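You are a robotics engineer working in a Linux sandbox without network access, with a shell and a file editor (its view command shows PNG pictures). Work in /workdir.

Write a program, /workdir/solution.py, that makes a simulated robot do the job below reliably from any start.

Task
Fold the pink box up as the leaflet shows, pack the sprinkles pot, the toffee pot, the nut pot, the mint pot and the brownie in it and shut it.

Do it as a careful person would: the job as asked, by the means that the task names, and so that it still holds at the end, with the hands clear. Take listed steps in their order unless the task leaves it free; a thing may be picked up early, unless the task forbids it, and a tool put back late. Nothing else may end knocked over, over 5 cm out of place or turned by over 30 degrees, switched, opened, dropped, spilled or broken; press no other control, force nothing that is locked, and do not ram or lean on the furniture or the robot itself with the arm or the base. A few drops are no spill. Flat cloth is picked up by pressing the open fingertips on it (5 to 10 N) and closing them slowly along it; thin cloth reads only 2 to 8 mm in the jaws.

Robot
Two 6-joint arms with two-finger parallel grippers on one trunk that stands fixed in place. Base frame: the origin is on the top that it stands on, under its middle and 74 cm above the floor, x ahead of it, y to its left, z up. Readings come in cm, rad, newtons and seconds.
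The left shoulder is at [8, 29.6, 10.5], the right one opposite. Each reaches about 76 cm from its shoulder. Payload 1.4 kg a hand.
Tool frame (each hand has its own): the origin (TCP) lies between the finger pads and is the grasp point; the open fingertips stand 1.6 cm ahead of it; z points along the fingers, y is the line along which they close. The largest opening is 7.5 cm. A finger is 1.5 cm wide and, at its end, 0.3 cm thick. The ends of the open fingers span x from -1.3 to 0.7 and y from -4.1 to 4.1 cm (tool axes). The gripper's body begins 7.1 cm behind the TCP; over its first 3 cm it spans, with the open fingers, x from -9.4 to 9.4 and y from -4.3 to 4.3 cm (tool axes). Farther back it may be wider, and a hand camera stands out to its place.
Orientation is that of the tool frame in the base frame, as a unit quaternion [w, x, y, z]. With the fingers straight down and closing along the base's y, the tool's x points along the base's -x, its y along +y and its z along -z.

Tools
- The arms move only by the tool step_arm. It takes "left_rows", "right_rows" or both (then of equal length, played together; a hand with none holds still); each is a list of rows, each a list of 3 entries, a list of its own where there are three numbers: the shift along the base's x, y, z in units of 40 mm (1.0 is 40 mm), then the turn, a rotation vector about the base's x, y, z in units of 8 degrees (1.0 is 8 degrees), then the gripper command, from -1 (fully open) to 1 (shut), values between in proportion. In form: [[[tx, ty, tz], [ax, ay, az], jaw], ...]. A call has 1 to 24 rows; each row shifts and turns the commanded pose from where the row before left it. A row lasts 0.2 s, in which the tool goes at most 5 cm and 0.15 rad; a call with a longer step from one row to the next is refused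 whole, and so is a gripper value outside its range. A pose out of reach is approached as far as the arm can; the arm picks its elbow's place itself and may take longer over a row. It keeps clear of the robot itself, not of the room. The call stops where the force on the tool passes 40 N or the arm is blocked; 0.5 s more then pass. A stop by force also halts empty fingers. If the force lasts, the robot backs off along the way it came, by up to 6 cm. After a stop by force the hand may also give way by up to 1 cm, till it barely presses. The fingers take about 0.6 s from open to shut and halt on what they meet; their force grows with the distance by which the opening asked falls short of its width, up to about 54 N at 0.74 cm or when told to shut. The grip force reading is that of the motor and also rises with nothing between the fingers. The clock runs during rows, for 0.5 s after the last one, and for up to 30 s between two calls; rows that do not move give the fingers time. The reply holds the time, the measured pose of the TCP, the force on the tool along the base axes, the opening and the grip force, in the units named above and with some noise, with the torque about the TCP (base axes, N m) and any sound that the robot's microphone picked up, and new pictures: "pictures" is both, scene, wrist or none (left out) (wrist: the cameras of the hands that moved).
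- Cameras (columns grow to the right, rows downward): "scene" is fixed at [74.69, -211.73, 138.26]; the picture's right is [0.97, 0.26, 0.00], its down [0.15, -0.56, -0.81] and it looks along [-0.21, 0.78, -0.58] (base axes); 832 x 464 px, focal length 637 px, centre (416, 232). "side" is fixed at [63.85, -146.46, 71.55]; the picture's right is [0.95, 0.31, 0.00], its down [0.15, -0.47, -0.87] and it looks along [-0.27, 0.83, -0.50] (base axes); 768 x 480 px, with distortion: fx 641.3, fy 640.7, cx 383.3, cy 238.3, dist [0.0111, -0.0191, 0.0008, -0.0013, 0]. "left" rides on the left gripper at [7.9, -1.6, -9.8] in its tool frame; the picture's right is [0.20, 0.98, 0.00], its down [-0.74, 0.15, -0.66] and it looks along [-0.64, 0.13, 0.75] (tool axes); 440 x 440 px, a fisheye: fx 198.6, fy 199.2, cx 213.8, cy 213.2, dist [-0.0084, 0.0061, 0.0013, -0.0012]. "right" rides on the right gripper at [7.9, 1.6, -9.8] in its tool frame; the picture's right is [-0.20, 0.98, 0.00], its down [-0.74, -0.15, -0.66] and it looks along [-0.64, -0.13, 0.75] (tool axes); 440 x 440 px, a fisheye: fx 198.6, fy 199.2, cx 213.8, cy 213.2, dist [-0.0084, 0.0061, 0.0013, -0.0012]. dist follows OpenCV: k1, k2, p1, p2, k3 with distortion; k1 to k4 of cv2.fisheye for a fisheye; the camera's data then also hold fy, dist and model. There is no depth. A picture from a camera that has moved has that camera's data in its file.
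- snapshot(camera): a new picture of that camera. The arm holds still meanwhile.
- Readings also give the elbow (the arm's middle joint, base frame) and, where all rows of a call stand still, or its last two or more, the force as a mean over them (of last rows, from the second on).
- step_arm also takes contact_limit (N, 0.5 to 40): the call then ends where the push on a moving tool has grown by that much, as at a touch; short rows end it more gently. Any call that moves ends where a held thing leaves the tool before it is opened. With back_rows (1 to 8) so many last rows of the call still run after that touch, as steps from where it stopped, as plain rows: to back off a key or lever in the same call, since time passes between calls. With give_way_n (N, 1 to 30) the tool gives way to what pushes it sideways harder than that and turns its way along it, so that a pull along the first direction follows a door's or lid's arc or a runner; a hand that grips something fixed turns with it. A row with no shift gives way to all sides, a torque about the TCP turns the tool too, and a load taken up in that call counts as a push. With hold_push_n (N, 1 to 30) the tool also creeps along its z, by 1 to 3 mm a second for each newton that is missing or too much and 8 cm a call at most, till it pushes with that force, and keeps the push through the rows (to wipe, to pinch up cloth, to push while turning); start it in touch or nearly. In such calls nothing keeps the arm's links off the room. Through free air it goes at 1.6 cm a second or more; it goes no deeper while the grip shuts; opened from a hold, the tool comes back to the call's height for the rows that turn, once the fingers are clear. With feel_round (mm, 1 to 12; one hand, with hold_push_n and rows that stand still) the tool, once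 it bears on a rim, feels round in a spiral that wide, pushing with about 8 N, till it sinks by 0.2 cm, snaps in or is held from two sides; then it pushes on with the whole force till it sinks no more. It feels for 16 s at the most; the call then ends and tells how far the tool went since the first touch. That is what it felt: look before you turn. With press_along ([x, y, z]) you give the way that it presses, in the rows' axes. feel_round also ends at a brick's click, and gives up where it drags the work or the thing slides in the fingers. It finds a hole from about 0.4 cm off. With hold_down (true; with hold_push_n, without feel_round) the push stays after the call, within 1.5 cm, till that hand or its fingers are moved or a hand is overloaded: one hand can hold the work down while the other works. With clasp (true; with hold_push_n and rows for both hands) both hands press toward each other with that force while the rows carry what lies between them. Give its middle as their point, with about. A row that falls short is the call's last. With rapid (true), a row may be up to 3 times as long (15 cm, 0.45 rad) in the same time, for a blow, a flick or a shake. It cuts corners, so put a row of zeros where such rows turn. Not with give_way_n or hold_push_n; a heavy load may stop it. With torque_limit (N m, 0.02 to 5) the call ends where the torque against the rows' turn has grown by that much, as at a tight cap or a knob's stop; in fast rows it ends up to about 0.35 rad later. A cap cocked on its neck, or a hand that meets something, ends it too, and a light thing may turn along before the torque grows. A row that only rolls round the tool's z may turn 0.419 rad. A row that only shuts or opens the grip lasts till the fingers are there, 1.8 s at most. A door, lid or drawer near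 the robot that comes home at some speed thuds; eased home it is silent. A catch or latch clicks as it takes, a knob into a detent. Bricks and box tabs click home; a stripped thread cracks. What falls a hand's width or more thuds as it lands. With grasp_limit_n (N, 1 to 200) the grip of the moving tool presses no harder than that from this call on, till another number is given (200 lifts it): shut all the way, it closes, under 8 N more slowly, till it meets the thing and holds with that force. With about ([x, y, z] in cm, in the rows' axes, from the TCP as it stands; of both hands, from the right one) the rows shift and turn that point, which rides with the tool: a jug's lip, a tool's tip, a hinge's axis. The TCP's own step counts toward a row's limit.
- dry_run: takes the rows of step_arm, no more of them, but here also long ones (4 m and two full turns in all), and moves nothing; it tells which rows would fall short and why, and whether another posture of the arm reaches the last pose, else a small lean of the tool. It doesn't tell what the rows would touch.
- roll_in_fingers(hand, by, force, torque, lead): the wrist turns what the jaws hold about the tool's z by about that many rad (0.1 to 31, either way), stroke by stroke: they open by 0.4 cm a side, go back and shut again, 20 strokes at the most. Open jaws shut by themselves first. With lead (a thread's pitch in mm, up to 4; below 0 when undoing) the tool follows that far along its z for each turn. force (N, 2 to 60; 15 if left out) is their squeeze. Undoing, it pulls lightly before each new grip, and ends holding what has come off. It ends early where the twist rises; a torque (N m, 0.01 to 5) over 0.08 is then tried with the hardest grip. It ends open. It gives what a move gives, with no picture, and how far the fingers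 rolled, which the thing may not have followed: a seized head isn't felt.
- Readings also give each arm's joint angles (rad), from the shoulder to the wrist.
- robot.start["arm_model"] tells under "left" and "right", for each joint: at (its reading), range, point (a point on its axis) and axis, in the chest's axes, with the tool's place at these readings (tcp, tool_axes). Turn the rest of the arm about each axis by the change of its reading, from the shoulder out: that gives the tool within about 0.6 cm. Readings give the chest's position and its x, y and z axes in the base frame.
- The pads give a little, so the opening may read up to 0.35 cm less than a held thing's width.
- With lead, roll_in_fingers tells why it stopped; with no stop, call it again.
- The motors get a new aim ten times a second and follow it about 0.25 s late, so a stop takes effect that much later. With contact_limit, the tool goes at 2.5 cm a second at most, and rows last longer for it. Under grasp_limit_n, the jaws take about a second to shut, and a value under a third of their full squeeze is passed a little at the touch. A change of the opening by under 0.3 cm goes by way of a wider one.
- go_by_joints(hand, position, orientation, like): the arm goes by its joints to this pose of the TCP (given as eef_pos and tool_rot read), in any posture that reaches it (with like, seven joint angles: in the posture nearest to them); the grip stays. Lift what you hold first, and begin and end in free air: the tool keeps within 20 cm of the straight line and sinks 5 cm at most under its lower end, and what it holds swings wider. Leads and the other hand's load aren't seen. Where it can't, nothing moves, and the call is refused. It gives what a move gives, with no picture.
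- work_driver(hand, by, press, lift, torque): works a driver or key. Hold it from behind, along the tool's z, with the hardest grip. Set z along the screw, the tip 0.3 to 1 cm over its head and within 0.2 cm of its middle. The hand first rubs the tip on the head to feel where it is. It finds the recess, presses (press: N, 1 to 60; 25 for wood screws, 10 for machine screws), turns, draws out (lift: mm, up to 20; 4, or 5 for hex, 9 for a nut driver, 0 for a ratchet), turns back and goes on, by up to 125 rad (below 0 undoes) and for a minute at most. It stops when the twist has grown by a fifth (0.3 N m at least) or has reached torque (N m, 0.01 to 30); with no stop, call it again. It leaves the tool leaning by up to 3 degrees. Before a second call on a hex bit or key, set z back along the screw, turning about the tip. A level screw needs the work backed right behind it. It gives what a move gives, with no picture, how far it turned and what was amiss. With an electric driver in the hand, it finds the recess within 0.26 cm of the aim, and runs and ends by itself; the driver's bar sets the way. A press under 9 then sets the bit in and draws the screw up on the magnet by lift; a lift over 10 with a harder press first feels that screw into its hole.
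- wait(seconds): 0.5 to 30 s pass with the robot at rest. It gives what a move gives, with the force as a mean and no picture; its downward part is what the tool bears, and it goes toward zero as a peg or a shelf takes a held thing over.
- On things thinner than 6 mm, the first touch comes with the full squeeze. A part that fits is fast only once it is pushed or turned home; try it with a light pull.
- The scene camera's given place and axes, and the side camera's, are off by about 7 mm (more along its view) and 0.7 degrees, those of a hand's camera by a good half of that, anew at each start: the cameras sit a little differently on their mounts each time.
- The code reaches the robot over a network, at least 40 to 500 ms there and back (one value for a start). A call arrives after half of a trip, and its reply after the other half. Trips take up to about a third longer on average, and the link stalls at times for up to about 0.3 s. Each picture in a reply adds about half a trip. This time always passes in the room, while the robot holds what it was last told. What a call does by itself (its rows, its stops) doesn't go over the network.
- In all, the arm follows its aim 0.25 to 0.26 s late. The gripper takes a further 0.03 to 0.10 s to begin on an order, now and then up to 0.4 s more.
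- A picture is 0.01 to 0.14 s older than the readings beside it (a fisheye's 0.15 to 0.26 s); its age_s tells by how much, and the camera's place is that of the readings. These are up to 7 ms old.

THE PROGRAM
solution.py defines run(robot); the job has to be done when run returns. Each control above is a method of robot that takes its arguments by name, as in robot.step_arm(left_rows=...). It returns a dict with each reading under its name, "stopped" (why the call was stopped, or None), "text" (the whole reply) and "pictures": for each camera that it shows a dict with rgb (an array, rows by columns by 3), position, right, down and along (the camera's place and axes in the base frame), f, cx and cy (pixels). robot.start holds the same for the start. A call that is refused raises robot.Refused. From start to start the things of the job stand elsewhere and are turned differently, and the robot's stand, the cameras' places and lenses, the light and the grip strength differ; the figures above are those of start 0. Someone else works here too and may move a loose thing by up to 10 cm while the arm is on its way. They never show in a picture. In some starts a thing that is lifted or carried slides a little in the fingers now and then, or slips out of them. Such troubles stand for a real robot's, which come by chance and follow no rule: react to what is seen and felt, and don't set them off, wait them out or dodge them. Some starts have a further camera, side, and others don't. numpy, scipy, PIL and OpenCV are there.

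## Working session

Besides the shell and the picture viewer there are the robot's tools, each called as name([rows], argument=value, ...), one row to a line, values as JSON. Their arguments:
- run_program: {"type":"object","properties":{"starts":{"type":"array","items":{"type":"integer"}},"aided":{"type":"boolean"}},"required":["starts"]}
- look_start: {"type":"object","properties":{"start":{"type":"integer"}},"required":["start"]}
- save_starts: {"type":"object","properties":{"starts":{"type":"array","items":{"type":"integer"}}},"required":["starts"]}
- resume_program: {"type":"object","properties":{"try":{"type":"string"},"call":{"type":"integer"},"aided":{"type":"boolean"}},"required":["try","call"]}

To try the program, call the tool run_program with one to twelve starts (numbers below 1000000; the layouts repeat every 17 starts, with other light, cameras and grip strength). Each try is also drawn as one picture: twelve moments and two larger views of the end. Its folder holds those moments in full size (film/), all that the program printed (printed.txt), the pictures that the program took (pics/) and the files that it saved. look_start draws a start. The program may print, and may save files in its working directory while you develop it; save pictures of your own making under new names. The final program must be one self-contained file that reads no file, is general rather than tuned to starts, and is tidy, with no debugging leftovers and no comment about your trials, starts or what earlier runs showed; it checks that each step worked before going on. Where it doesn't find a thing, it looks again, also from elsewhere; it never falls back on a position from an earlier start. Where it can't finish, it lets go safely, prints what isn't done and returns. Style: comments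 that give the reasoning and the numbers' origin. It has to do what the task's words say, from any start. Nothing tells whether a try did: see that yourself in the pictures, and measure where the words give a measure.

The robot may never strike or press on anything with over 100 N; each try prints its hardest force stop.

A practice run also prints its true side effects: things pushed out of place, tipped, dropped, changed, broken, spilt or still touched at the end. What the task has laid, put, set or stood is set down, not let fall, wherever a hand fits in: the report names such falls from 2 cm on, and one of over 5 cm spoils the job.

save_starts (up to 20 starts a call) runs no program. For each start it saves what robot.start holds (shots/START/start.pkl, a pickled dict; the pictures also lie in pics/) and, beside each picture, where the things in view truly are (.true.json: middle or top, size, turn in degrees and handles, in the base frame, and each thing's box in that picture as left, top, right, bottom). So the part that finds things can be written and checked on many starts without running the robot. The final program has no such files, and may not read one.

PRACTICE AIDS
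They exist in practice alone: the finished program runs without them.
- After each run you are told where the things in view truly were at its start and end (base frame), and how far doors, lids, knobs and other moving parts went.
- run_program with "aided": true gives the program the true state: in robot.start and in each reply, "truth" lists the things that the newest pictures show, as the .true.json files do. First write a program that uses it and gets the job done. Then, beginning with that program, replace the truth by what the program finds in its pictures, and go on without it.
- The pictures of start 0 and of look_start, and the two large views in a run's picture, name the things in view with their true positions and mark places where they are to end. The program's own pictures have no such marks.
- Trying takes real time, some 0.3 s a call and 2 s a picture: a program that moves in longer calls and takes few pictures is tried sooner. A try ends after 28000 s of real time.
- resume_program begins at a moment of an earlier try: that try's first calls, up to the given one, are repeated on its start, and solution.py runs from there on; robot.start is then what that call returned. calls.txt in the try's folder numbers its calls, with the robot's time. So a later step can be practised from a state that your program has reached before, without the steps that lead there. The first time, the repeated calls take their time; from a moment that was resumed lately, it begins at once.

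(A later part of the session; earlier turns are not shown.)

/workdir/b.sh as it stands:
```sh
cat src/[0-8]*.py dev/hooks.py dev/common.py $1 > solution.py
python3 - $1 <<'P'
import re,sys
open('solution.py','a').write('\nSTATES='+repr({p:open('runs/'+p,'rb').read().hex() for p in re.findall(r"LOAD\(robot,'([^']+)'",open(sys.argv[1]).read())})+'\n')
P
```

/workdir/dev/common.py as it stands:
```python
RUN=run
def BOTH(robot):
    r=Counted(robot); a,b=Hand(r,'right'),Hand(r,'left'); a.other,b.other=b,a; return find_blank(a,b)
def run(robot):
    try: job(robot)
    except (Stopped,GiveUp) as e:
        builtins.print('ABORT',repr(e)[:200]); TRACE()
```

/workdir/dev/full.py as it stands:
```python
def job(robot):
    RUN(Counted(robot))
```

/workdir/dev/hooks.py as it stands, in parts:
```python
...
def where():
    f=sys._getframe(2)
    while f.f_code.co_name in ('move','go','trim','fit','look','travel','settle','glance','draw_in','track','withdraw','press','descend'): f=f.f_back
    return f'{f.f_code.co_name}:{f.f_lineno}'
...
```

```bash
cd /workdir && cat src/20_hand.py
```

```text
# ---------------------------------------------------------------- one hand
# The fingertips stand so far ahead of the TCP.
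TIP = 1.6
MIRROR = np.diag([1.0, -1.0, 1.0])
# State of the calibration: 6 joint offsets, 3 sags, camera mount (3 turns, 3 shifts), box x, y, yaw, its creases.
JOINTS, SAG, TURN, SHIFT, BOX, FOLDS = slice(0, 6), slice(6, 9), slice(9, 12), slice(12, 15), slice(15, 18), slice(18, None)
STATE = 18 + len(CREASES)


# The hand's outermost points in tool axes: open fingertips, body, camera.
HULL = np.array([(x, y, z) for y in (-4.3, 4.3) for x, z in ((0, 1.7), (-9.4, -7.1), (-4, -7.1), (2, -7.1))] + [(10, y, -9) for y in (-1, 4)])
BODY = HULL[HULL[:, 2] < 0]
# More points on the hand, about 4 cm apart: between the fingers, on the body and round the wrist.
PROFILE = (0, 1.7), (-4, -3), (1, -3), (-9.4, -7.1), (-6, -7.1), (2, -7.1), (-9.4, -10)
SKIN = np.vstack([HULL, [(x, y, z) for y in (-4.3, 0, 4.3) for x, z in PROFILE], [(6, 1.6, -9)],
                  [(x, y, z) for x in (-8.4, -4.4, -0.4) for y in (-4, 0, 4) for z in (-13, -16.6, -20)]])


def off_hand(P, p, R):
    """How far points are from the hand's body, wrist, camera and shut fingers."""
    q = (P - p) @ R; d = TIP - q[:, 2]
    blocks = (((-3.7, 0, -8.5), (5.7, 4.3, 1.7)), ((-4.4, 0, -15), (4, 4, 5)), ((8.5, 1.6, -10.5), (1.5, 1.5, 1.5)))
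    fingers = np.max([0.84 * (-q[:, 0] - 0.7 - 0.65 * d), q[:, 0] - 1.4, np.abs(q[:, 1]) - 0.5 - 0.2 * d, -d, d - 8.7], 0)
    return np.min([fingers] + [(np.abs(q - middle) - half).max(1) for middle, half in blocks], 0)


def off_mast(P):
    """How far points are from the 5.5 cm round the mast that the robot keeps out of."""
    return np.hypot(P[:, 0], P[:, 1]) - 5.5


def off_foot(P):
    """How far points are from the plate that the arm stands on."""
    return (np.abs(P - SHOULDER * [1, 1, 0]) - [6, 11.5, 4.5]).max(1)


def lowest(p, R):
    """The height of the hand's lowest point."""
    return p[2] + (HULL @ R[2]).min()


def hover(p, R, over):
    """This pose raised till the hand is so high over the table; tilted outward where the wrist's stop calls for it."""
    tried = []
    for tilt in range(0, 64, 4):
        Q = rot(np.cross(outward(p), Z), tilt) @ R
        q = p + Z * max(0, over - lowest(p, Q)); tried.append((margin(q, Q) - 0.001 * tilt, q, Q))
        if slack(q, Q) > 0.05 and margin(q, Q) > 0: return q, Q
    return max(tried, key=lambda t: t[0])[1:]


def mirrored(name):
    """This panel's name in the other hand's world."""
    return name[:-1] + {'L': 'R', 'R': 'L'}.get(name[-1], name[-1])


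class Hand:
    """Moves one arm in true coordinates, and learns from the box how these differ from the readings.

    x is the state of the calibration and P its covariance, as in a Kalman filter. cmd is the pose last asked of the
    robot, and bias is how much is added to an aim to make up for the joints' friction."""
    def __init__(s, robot, name):
        s.robot, s.name = robot, name
        s.M = MIRROR if name == 'left' else np.eye(3)
        # A joint sags by so many degrees for each N m of the arm's weight. The spreads are the robot's stated errors.
        s.x = np.zeros(STATE); s.x[SAG] = np.radians([0.14, 0.27, 0.55])
        s.P = np.diag(np.r_[np.radians([1.0, 2, 2, 2.5, 2.5, 3]), np.radians([0.06, 0.12, 0.3]), np.radians([0.5] * 3), [0.4] * 3, 2, 2, 0.1, [0.002] * len(CREASES)] ** 2)
        s.read(robot.start); s.sync(); s.gap = s.opening; s.clicks = 0; s.adrift = False
        # These are set as they are found.
        s.other = s.plan = s.leaflet = s.grey = None; s.things = []

    def read(s, reply):
        s.reply = reply; w, *v = reply[s.name + '_tool_rot']
        s.read_p = s.M @ np.array(reply[s.name + '_eef_pos'], float)
        s.read_R = s.M @ Rotation.from_quat([*v, w]).as_matrix() @ s.M
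        s.force = s.M @ np.array(reply[s.name + '_wrist_force'], float)
        s.opening, s.squeeze = reply[s.name + '_opening'], reply[s.name + '_grip_force']; s.body = spheres(*s.pose())

    def picture(s, pic):
        """This picture as it would be in this hand's world."""
        if s.name == 'right': return pic
        pic = dict(pic, rgb=np.ascontiguousarray(pic['rgb'][:, ::-1]), cx=pic['rgb'].shape[1] - 1 - pic['cx'])
        for key, sign in (('position', 1), ('right', -1), ('down', 1), ('along', 1)): pic[key] = sign * MIRROR @ pic[key]
        if pic.get('model') == 'radial': pic['dist'] = np.array(pic['dist']) * [1, 1, 1, -1, 1]
        return pic

    @staticmethod
    def levers(p, R):
        """The joints' axes and places, and the torques that the links' weights (kg) put on the three level ones."""
        _, axes, at = joints(p, R)
        masses = ((1.2, (at[1] + at[2]) / 2, 1), (1.0, (at[2] + at[3]) / 2, 2), (0.6, at[4], 3), (0.9, p - 12 * R[:, 2], 3))
        out = np.cross(axes[1], Z)
        return axes, at, np.array([sum(0.0981 * m * ((c - at[j]) @ out) for m, c, last in masses if j <= last) for j in (1, 2, 3)])

    def bent(s, p, R, sign):
        """Reading -> truth (sign 1), truth -> reading (sign -1)."""
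        axes, at, torque = s.levers(p, R); d = s.x[JOINTS].copy(); d[1:4] += s.x[SAG] * torque
        for j in range(5, -1, -1):
            H = exp(sign * d[j] * axes[j]); p, R = at[j] + H @ (p - at[j]), H @ R
        return p, R

    def pose(s): return s.bent(s.read_p, s.read_R, 1)

    def sync(s):
        """After a stop, the robot aims at about where it is."""
        s.cmd = s.read_p, s.read_R; s.bias = np.zeros(6); s.adrift = True

    def anchor(s):
        """Rows go on from the robot's last aim, which is known only roughly after a stop. A move by joints names it outright."""
        x, y, z, w = Rotation.from_matrix(s.M @ s.cmd[1] @ s.M).as_quat().tolist()
        try:
            s.read(s.robot.go_by_joints(hand=s.name, position=(s.M @ s.cmd[0]).tolist(), orientation=[w, x, y, z], like=s.reply[s.name + '_joint angles']))
        except s.robot.Refused:
            TRACE(); return
        s.adrift = False; SHOW(s)

    def note_leaflet(s, foot, axes, half):
        s.leaflet, s.other.leaflet = (foot, axes, half), (MIRROR @ foot, MIRROR @ axes, half)

    def off_leaflet(s, P):
        """How far points are from the leaflet, which is 27 cm high and leans back by 27 degrees."""
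        foot, axes, half = s.leaflet; along, back, up = np.moveaxis((P - foot) @ axes, -1, 0)
        return np.max([np.abs(along) - half, up - 27, 0.45 * up - 0.89 * back], 0)

    def off_other(s, p, R, more=0.0):
        """How far this arm, at this pose, is from the other arm (grown by so much more), and its links from the leaflet, which they may pass closer."""
        a, b = spheres(p, R), s.other.body; links = a[a[:, 3] > 3]
        arms = np.linalg.norm(a[:, None, :3] - b[:, :3] @ MIRROR, axis=2) - a[:, 3:] - b[:, 3]
        return min(arms.min() - more, (s.off_leaflet(links[:, :3]) - links[:, 3]).min() + 2)

    def aim(s):
        """The true pose that the last command stands for."""
        return s.bent(*s.cmd, 1)

    def play(s, way, speed=3.0, turn=7.0, rest=0, picture=False, trimmed=False, **options):
        """Through the poses (place, axes, gap; None: as before) at cm and degrees a row. Returns why it stopped.

        rest: rows that stand still at the end. trimmed: keep the bias."""
        last, steps = (*s.aim(), s.gap), [(*s.cmd, s.gap)]; asked = []
        if way and not trimmed: s.bias = np.zeros(6)
        for p, R, g in way:
            pose = last[0] if p is None else p + s.bias[:3], last[1] if R is None else exp(s.bias[3:]) @ R, last[2] if g is None else g
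            # The robot refuses a row of over 5 cm or 8.6 degrees, and ends the call at one out of reach.
            for q, Q, gap in steps_to(last, pose, speed, turn):
                steps += steps_to(steps[-1], (*within_reach(*s.bent(q, Q, -1)), gap), 4.9, 8.5); asked.append((*s.bent(q, Q, -1), gap))
            last = pose
        steps = steps[1:] + steps[-1:] * rest
        CHECK(s, asked)
        while steps:
            part, steps, rows = steps[:24], steps[24:], []
            for p, R, g in part:
                turned = log(s.M @ R @ s.cmd[1].T @ s.M)
                # The jaws make a change of under 0.3 cm by way of a wider opening, which would let go.
                if abs(g - s.gap) < 0.33 and 0 < g < 7.4: g = s.gap
                rows.append([(s.M @ (p - s.cmd[0]) / 4).tolist(), (np.degrees(turned) / 8).tolist(), float(np.clip(1 - g / 3.75, -1, 1))])
                s.cmd, s.gap = (p, R), g
            s.read(s.robot.step_arm(**{s.name + '_rows': rows}, pictures='wrist' if picture and not steps else 'none', **options))
            s.clicks += s.reply['text'].count('click')
            why = s.reply['stopped'] or ('out of reach' if 'out of reach' in s.reply['text'] else None)
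            if why:
                s.sync(); break
        if way or why: SHOW(s)
        return why

    def move(s, way, may_stop=False, may_slide=False, **options):
        """Play this way to its end. Unless may_stop, a stop raises Stopped; may_slide: the shut jaws carry nothing."""
        bias, may_slide = s.bias, may_slide or s.gap > 0
        # The robot takes card that slides along the fingers for a lost load, and stops. The move is then made again.
        for _ in range(3):
            s.bias = bias; why = s.play(way, **options)
            if not (why and may_slide and 'left the tool' in why): break
        if why and not may_stop: raise Stopped(why)
        return why

    def go(s, p=None, R=None, gap=None, **options): return s.move([(p, R, gap)], **options)

    def grip(s, limit):
        """Shut the jaws, and wait till they bear on something: under a low limit they close slowly."""
        s.press([(None, None, 0)], rest=2, grasp_limit_n=limit)
        for _ in range(5):
            if s.squeeze > 0.5 * min(limit, 50): break
            s.move([], rest=2, may_stop=True)

    def holds(s):
        """Whether the jaws are shut on one of the things to pack, which are held more lightly than the card."""
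        return s.gap == 0 and 3.5 < s.opening < 6 and s.squeeze < 25

    def note_lag(s):
        """Let the next trimmed moves ask for as much more as the arm now falls short."""
        q, Q = s.pose(); a, A = s.aim(); s.bias = np.r_[a - q, log(A @ Q.T)]

    def trim(s, p, R, **options):
        """In free air: take out what the joints' friction left of the way."""
        s.note_lag()
        return s.go(p, R, rest=1, trimmed=True, **options)

    def press(s, way, **options):
        """Moves against card that is not gripped, one pose a call."""
        for pose in way: s.go(*pose, trimmed=True, may_slide=True, **options)

    def track(s, way, most=26.0, **options):
        """Push something that gives: each step asks for as much more as the soft arm fell short at the last one."""
        for pose in way:
            s.note_lag(); s.press([pose], **{'speed': 2.0, 'turn': 8.0, **options}); TIPS(s, pose)
            if np.linalg.norm(s.force) > most: raise Stopped('the card does not give')

    def settle(s, p, R, gap=None, within=0.13, **options):
        """Go to this pose, and trim till the hand is there."""
        s.go(p, R, gap, **options)
        for _ in range(3):
            if np.linalg.norm(s.pose()[0] - p) < within: break
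            s.trim(p, R)

    def descend(s, p, R, heights, gap=None, **options):
        """Down to this pose in stages. The joints' friction then acts one way only, and each stage makes up for the last one's error.
        Returns whether the way was free; friction alone reads up to 8 N."""
        s.go(*hover(p + heights[0] * Z, R, -9), gap, speed=2, **options)
        for z in heights[1:]:
            if s.force[2] > 9: return False
            s.note_lag(); s.go(*hover(p + z * Z, R, -9), speed=1.5, trimmed=True, **options)
        return s.pose()[0][2] < p[2] + 0.9

    def round_leaflet(s, poses):
        """The way on from the first of these poses, drawn toward the shoulder where it comes within 4 cm of the leaflet."""
        def drawn_in(p, R, cm): return p - outward(p) * np.clip(foot_room(p, R) - 11.5, 0, cm), R
        def need(p, R): return next((cm for cm in range(50) if s.off_leaflet(p - cm * outward(p) + HULL @ R.T).min() > 4), 0)
        needs = [0] + [need(*pose) for pose in poses[1:-1]] + [0]
        # The arm draws in a step early and reaches out a step late, or it would cut the corner.
        needs = [max(needs[max(0, k - 1):k + 2]) for k in range(len(poses))]
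        way = [drawn_in(*pose, cm) for pose, cm in zip(poses, needs)]
        return (way if needs[0] else way[1:]) + (poses[-1:] if needs[-1] else [])

    def travel(s, p, R, gap=None, over=9.0, clear=3.0, again=2, **options):
        """Up, across by the joints (which keeps them off their stops), and down to this pose."""
        card = s.card(); card = card[card[:, 2] > 1.5]
        def high(q, Q):
            """Also so far clear over any card within 4 cm of the hand."""
            q, Q = hover(q, Q, over); P = q + SKIN @ Q.T
            lack = (card[:, 2] + clear - P[:, 2:]) * (np.linalg.norm(P[:, None, :2] - card[:, :2], axis=2) < 4)
            return hover(q, Q, lowest(q, Q) + lack.max(initial=0))
        a, b = high(*s.pose()), high(p, R)
        if s.adrift and not s.go(*a, may_stop=True): s.anchor()
        corners, across = [joints(*a)[0], joints(*b)[0]], []
        # Next to the mast, from 1.25 rad on, the arm only swings: there is no room for the hand to turn.
        corners[1:1] = [np.r_[min(q[0], 1.25), q[1:]] for q in corners if np.abs(corners[1] - corners[0]).max() > 0.4]
        for qa, qb in zip(corners, corners[1:]):
            n = math.ceil(np.abs((qb - qa) * [1.4, 1, 1, 1, 1, 1]).max() / 0.13)
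            across += [high(*forward(qa + (qb - qa) * k / n)) for k in range(1, n + 1)]
        across = [(q + outward(q) * max(0, 10.5 - foot_room(q, Q)), Q) for q, Q in across]
        across = s.round_leaflet([a] + across)
        for q, Q in across[:-1]:
            while off_mast(q + SKIN @ Q.T).min() < 0.5 and foot_room(q, Q) > 12: q += 0.5 * unit(q * [1, 1, 0])
        across = [high(*pose) for pose in across]
        why = s.move([(*a, None)] + [(*q, gap) for q in across] + [(p, R, gap)], **{'speed': 4.0, 'turn': 8.0, 'may_stop': True, **options})
        # Where one row fell short, the rest of the way is planned anew from there.
        if why == 'out of reach' and again: s.travel(p, R, gap, over, clear, again - 1, **options)
        elif why: raise Stopped(why)

    def withdraw(s, back, up=0.0, gap=None, **options):
        """Back along the fingers, and up."""
        p, R = s.pose(); p1 = p - back * R[:, 2]
        return s.move([(*hover(q, R, -9), gap) for q in (p1, p1 + up / 2 * Z, p1 + up * Z)[back == 0:3 if up else 1]], **options)

    def draw_in(s, toward=None, over=9):
        """Fold the arm to 25 cm from its shoulder, where it can swing past the leaflet; then swing it to this bearing."""
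        turns = [joints(*s.pose())[0][0]] + ([] if toward is None else [math.radians(toward)])
        poses = [forward([b, -0.37, 1.94, 1.07, math.pi / 2, 0]) for b in turns]
        def room(p, R): return s.off_leaflet(p + HULL @ R.T).min()
        while min(room(*hover(*pose, over)) for pose in poses) < 3: over += 2
        for pose in poses: s.travel(*hover(*pose, over), 7.5, over=over, grasp_limit_n=200)

    def make_way(s):
        """Wait higher up than the other arm's wrist ever gets."""
        s.draw_in(s.other.plan.waiting[1], 24); s.draw_in(over=42)

    # ---- the box frame
    def box(s):
        """The box's place and axes."""
        return np.array([*s.x[BOX][:2], 0.0]), rot(Z, math.degrees(s.x[BOX][2]))

    def at(s, *q):
        """Where this point of the box frame is."""
        c, B = s.box(); return c + B @ np.array(q, float).ravel()

    def dir(s, *v):
        """The same for a direction."""
        return s.box()[1] @ np.array(v, float).ravel()

    def on(s, panel, p, R, box=None, **angles):
        """Where a pose given on the flat blank gets to with this panel, for the box's present or given place."""
        Rs, ts = placements({**s.angles, **angles}); k = NAMES.index(panel); c, B = box or s.box()
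        return c + B @ (Rs[k] @ np.array(p, float) + ts[k]), B @ Rs[k] @ R

    def card(s, names=NAMES, **angles):
        """Points all over these panels."""
        c, B = s.box(); return c + card_points({**s.angles, **angles}, names) @ B.T

    def off_card(s):
        """A function that tells how far points are from the card that stands up, and from the room under it."""
        card = np.vstack([s.card() - z * Z for z in range(12)]); tree = cKDTree(card[card[:, 2] > 1].tolist() + [[0, 0, -99]])
        return lambda P: tree.query(P, distance_upper_bound=3)[0] - CARD / 2

    def put(s, box):
        """The box has got to this place."""
        s.x[BOX] = *box[0][:2], math.radians(bearing(box[1][:, 0]))

    @property
    def angles(s): return dict(zip(CREASES, np.degrees(s.x[FOLDS])))

    def expect(s, spread=8.0, **angles):
        """These creases have been bent to about these angles."""
        for name, a in angles.items():
            i = 18 + CREASES.index(name); s.x[i] = math.radians(a)
            s.P[i, :] = s.P[:, i] = 0; s.P[i, i] = math.radians(spread) ** 2

    def hear(s, other):
        """Take over what the other hand knows of the box; in the mirrored world left and right change places."""
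        s.x[BOX] = other.x[BOX] * [1, -1, -1] + [0, 0, math.pi]
        s.P[BOX, :] = s.P[:, BOX] = 0; s.loosen(1.5, 2.5)
        s.expect(1.5, **{mirrored(n): a for n, a in other.angles.items()})

    def loosen(s, cm, degrees):
        """The box may have moved by about so much."""
        s.P[BOX, BOX] += np.diag([cm, cm, math.radians(degrees)]) ** 2

    # ---- seeing
    def view(s, fresh=True):
        """The hand camera's picture. It lags by up to 0.26 s, so the hand stands still for a row first."""
        if fresh: s.move([], rest=1, picture=True)
        pic = s.picture(s.reply['pictures'][s.name]); told = Camera(pic)
        v = View(pic); v.opening = s.opening; v.read_pose = s.read_p, s.read_R
        v.mount = s.read_R.T @ (told.p - s.read_p), s.read_R.T @ told.R
        s.place(v)
        v.block(hand_outline(v))
        return v

    def place(s, v):
        """Set this view's camera where the calibration now puts it."""
        v.tool_p, v.tool_R = s.bent(*v.read_pose, 1)
        v.p, v.R = v.tool_p + v.tool_R @ (v.mount[0] + s.x[SHIFT]), v.tool_R @ exp(s.x[TURN]) @ v.mount[1]

    def learn_mount(s, views):
        """The fingertips' place in the picture tells how the camera sits on its mount."""
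        for side in (-1, 1):
            for _ in range(2):
                found = []
                for v in views:
                    tip = APEX * [1, side, 1] + [0, side * v.opening / 2, 0]
                    def pixel(x): return v.lens((tip - v.mount[0] - x[SHIFT]) @ exp(x[TURN]) @ v.mount[1])
                    a = find_apex(v, pixel(s.x))
                    if a is not None: found.append(a - pixel(s.x))
            if not found: continue
            H = np.stack([(pixel(s.x + 1e-4 * e) - pixel(s.x)) / 1e-4 for e in np.eye(STATE)], 1)
            K = s.P @ H.T @ np.linalg.inv(H @ s.P @ H.T + 0.7 ** 2 * np.eye(2))
            s.x = s.x + K @ np.median(found, 0); s.P = s.P - K @ H @ s.P

    def fit(s, v):
        """Lay the box on this picture, and learn from it. The box stands on the table and the hand is free."""
        s.place(v); c, B = s.box(); axes, at, torque = s.levers(v.tool_p, v.tool_R)
        H = np.zeros((6, STATE)); H[:, JOINTS] = np.vstack([axes.T, np.cross(axes, v.p - at).T])
        H[:, SAG] = H[:, 1:4] * torque; H[:3, TURN] = H[3:, SHIFT] = v.tool_R
        H[3:5, 15:17] = -np.eye(2); H[:, 17] = -np.r_[Z, np.cross(Z, v.p - c)]
        H = np.vstack([B.T @ H[:3], B.T @ H[3:], np.eye(STATE)[FOLDS]])
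        # What the model leaves out acts mostly as play in the wrist.
        play = H[:, 3:6] * math.radians(0.2)
        C = H @ s.P @ H.T + play @ play.T + np.diag([math.radians(0.1) ** 2] * 3 + [0.06 ** 2] * 3 + [math.radians(0.2) ** 2] * len(CREASES))
        f = fit_card(v, B.T @ v.R, B.T @ (v.p - c), s.angles, C)
        if f is None: return None
        K = s.P @ H.T @ np.linalg.inv(C)
        s.x = s.x + K @ f['x']; s.P = s.P - K @ (C - f['cov']) @ K.T; s.P = (s.P + s.P.T) / 2
        return f

    def study(s, views, moved=(1.0, 2.0), **unsure):
        """Fit the views after something has moved. unsure: crease -> angles that it may have, the likeliest first."""
        s.loosen(*moved); x, P = s.x.copy(), s.P.copy()
        def attempt(guess):
            s.x, s.P = x.copy(), P.copy(); s.expect(**guess)
            fits = [s.fit(v) for v in views]
            return sum(f['score'] for f in fits if f), guess, s.x, s.P, fits
        top = attempt({name: guesses[0] for name, guesses in unsure.items()})
        for name, guesses in unsure.items():
            for a in guesses[1:]:
                other = attempt({**top[1], name: a})
                # A guess that merely hides the panel gets no marks against it, and must not win by that.
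                i = 18 + CREASES.index(name)
                if other[0] > top[0] + 4 and s.P[i, i] < math.radians(4) ** 2: top = other
        _, _, s.x, s.P, fits = top
        FIT(s, views, fits, unsure)
        return fits
```

```bash
cd /workdir && sed -i "s/in ('move','go',/in ('play','move','go',/" dev/hooks.py && sh b.sh dev/full.py && cp -r src src_1645 && (timeout 200 python3 dev/mock.py 9 > m9.txt 2>&1 & timeout 200 python3 dev/mock.py 10 > m10.txt 2>&1; wait) && (timeout 200 python3 dev/mock.py 14 > m14.txt 2>&1 & timeout 200 python3 dev/mock.py 1 > m1.txt 2>&1; wait); grep -HE "FAILED|Error|Trace|plan carry|!!|not done|Not done" m9.txt m10.txt m14.txt m1.txt | cut -c1-220 | head -80; tail -n 3 m9.txt m10.txt m14.txt m1.txt | cut -c1-200
```

```text
m9.txt:   !! low -2.84 pinch_ear:1357
m9.txt:plan carry:1453 0 0.3
m9.txt:plan carry:1453 2 -0.01
m9.txt:   !! margin -0.02 row 12 of 13 carry:1459 [-0.78  0.78  1.11  1.55  1.36  0.21] [ 0.38  0.29  0.19  0.09 -0.02] [ 33.74 -51.28   6.16]
m9.txt:plan carry:1453 52 0.18
m9.txt:   !! leaflet 0.5 5 [ 2.  -4.3 -7.1] 24 17 7 of 8 left stand:1572
m9.txt:   !! leaflet 1.4 0 [ 2.  -4.3 -7.1] 24 17 7 of 6 left stand:1572
m9.txt:plan carry:1453 36 0.27
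m9.txt:plan carry:1453 14 0.19
m9.txt:plan carry:1453 14 0.27
m9.txt:   !! other arm 2.7 row 2 of 3 left shut:2041 [32.32 32.54 14.56] [1.13 0.8  1.17 0.06 1.66 1.62]
m9.txt:   !! other arm 2.6 row 1 of 2 left shut:2041 [32.58 32.95 13.96] [1.13 0.84 1.09 0.13 1.65 1.62]
m9.txt:   !! other arm 2.6 row 0 of 2 left shut:2041 [32.7  33.12 13.63] [1.13 0.86 1.05 0.17 1.65 1.62]
m9.txt:   !! other arm 2.7 row 0 of 2 left shut:2041 [32.91 33.46 12.97] [1.13 0.9  0.97 0.24 1.65 1.63]
m9.txt:   !! other arm 2.8 row 0 of 2 left shut:2041 [33.09 33.74 12.27] [1.12 0.95 0.89 0.31 1.65 1.63]
m10.txt:   !! mast [51. 50. 48. 46. 43. 40. 37. 34. 33. 30. 28. 26. 24. 21. 19. 18. 16. 14. 13. 12. 10. 10.  9.  7.  6.  6.  6.  7.  8.  8.] [10. -1. -9.] [ 5.96  0.01 11.44] right move_thing:1781
m10.txt:   !! mast [ 8.  8.  7.  6.  5.  6.  6.  6.  7.  6.  6.  6.  7.  7.  6.  6.  7.  8.  9.  8.  8.  8.  9. 10.  9.  8.  8.] [10. -1. -9.] [ 5.16 -1.27  9.38] right move_thing:1796
m10.txt:   !! mast [11.  9.  7.  6.  6.  7.  9. 11. 13. 15. 17. 19. 22. 25. 28. 31. 33. 36. 38. 40. 43. 45. 48. 52. 55. 58. 61. 64. 67. 69. 70. 71. 72. 73. 74. 74.] [10. -1. -9.] [ 5.52 -1.94 11.89] right move_thing:1781
m10.txt:   !! low -2.86 pinch_ear:1357
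m10.txt:plan carry:1453 0 0.3
m10.txt:plan carry:1453 2 -0.01
m10.txt:   !! margin -0.02 row 12 of 13 carry:1459 [-0.78  0.78  1.11  1.55  1.36  0.21] [ 0.38  0.29  0.19  0.09 -0.02] [ 33.74 -51.28   6.16]
m10.txt:plan carry:1453 48 0.08
m10.txt:   !! leaflet -0.5 5 [ 2.  -4.3 -7.1] 24 17 7 of 8 left stand:1572
m10.txt:   !! leaflet 0.3 0 [ 2.  -4.3 -7.1] 24 17 7 of 6 left stand:1572
m10.txt:plan carry:1453 36 0.27
m10.txt:plan carry:1453 14 0.19
m10.txt:plan carry:1453 14 0.27
m10.txt:   !! other arm 2.7 row 2 of 3 left shut:2041 [32.32 32.54 14.56] [1.13 0.8  1.17 0.06 1.66 1.62]
m10.txt:   !! other arm 2.6 row 1 of 2 left shut:2041 [32.58 32.95 13.96] [1.13 0.84 1.09 0.13 1.65 1.62]
m10.txt:   !! other arm 2.6 row 0 of 2 left shut:2041 [32.7  33.12 13.63] [1.13 0.86 1.05 0.17 1.65 1.62]
m10.txt:   !! other arm 2.7 row 0 of 2 left shut:2041 [32.91 33.46 12.97] [1.13 0.9  0.97 0.24 1.65 1.63]
m10.txt:   !! other arm 2.8 row 0 of 2 left shut:2041 [33.09 33.74 12.27] [1.12 0.95 0.89 0.31 1.65 1.63]
m14.txt:   !! low -2.86 pinch_ear:1357
m14.txt:plan carry:1453 0 0.3
m14.txt:plan carry:1453 2 -0.01
m14.txt:   !! margin -0.02 row 12 of 13 carry:1459 [-0.78  0.78  1.11  1.55  1.36  0.21] [ 0.38  0.29  0.19  0.09 -0.02] [ 33.74 -51.28   6.16]
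m14.txt:plan carry:1453 50 0.27
m14.txt:plan carry:1453 36 0.27
m14.txt:plan carry:1453 14 0.19
m14.txt:plan carry:1453 14 0.27
m14.txt:   !! other arm 2.7 row 2 of 3 left shut:2041 [32.32 32.54 14.56] [1.13 0.8  1.17 0.06 1.66 1.62]
m14.txt:   !! other arm 2.6 row 1 of 2 left shut:2041 [32.58 32.95 13.96] [1.13 0.84 1.09 0.13 1.65 1.62]
m14.txt:   !! other arm 2.6 row 0 of 2 left shut:2041 [32.7  33.12 13.63] [1.13 0.86 1.05 0.17 1.65 1.62]
m14.txt:   !! other arm 2.7 row 0 of 2 left shut:2041 [32.91 33.46 12.97] [1.13 0.9  0.97 0.24 1.65 1.63]
m14.txt:   !! other arm 2.8 row 0 of 2 left shut:2041 [33.09 33.74 12.27] [1.12 0.95 0.89 0.31 1.65 1.63]
m1.txt:   !! mast [ 7.  8.  7.  7.  6.  6.  6.  7.  9. 10. 10. 11. 11. 11. 11. 11. 11. 11. 11. 12. 12. 13. 14. 15. 15. 16. 17. 18. 18. 19. 19. 19.] [-9.4 -4.3 -7.1] [ 1.13 -5.53 17.26] right move_thing:1796
m1.txt:   !! low -3.03 pinch_ear:1357
m1.txt:plan carry:1453 0 0.3
m1.txt:plan carry:1453 2 -0.01
m1.txt:   !! margin -0.02 row 12 of 13 carry:1459 [-1.25  0.78  1.11  1.55  1.36  0.21] [ 0.38  0.29  0.19  0.09 -0.02] [ 21.05 -61.56   6.16]
m1.txt:plan carry:1453 50 0.27
m1.txt:plan carry:1453 36 0.27
m1.txt:plan carry:1453 14 0.19
m1.txt:plan carry:1453 14 0.27
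m1.txt:   !! other arm 2.7 row 2 of 3 right shut:2041 [32.32 32.54 14.56] [1.13 0.8  1.17 0.06 1.66 1.62]
m1.txt:   !! other arm 2.6 row 1 of 2 right shut:2041 [32.58 32.95 13.96] [1.13 0.84 1.09 0.13 1.65 1.62]
m1.txt:   !! other arm 2.6 row 0 of 2 right shut:2041 [32.7  33.12 13.63] [1.13 0.86 1.05 0.17 1.65 1.62]
m1.txt:   !! other arm 2.7 row 0 of 2 right shut:2041 [32.91 33.46 12.97] [1.13 0.9  0.97 0.24 1.65 1.63]
m1.txt:   !! other arm 2.8 row 0 of 2 right shut:2041 [33.09 33.74 12.27] [1.12 0.95 0.89 0.31 1.65 1.63]
==> m9.txt <==
=== saved shut_lid at call 743
Done: the box is folded, packed and shut.
mock done

==> m10.txt <==
=== saved shut_lid at call 762
Done: the box is folded, packed and shut.
mock done

==> m14.txt <==
=== saved shut_lid at call 744
Done: the box is folded, packed and shut.
mock done

==> m1.txt <==
=== saved shut_lid at call 759
Done: the box is folded, packed and shut.
mock done
```

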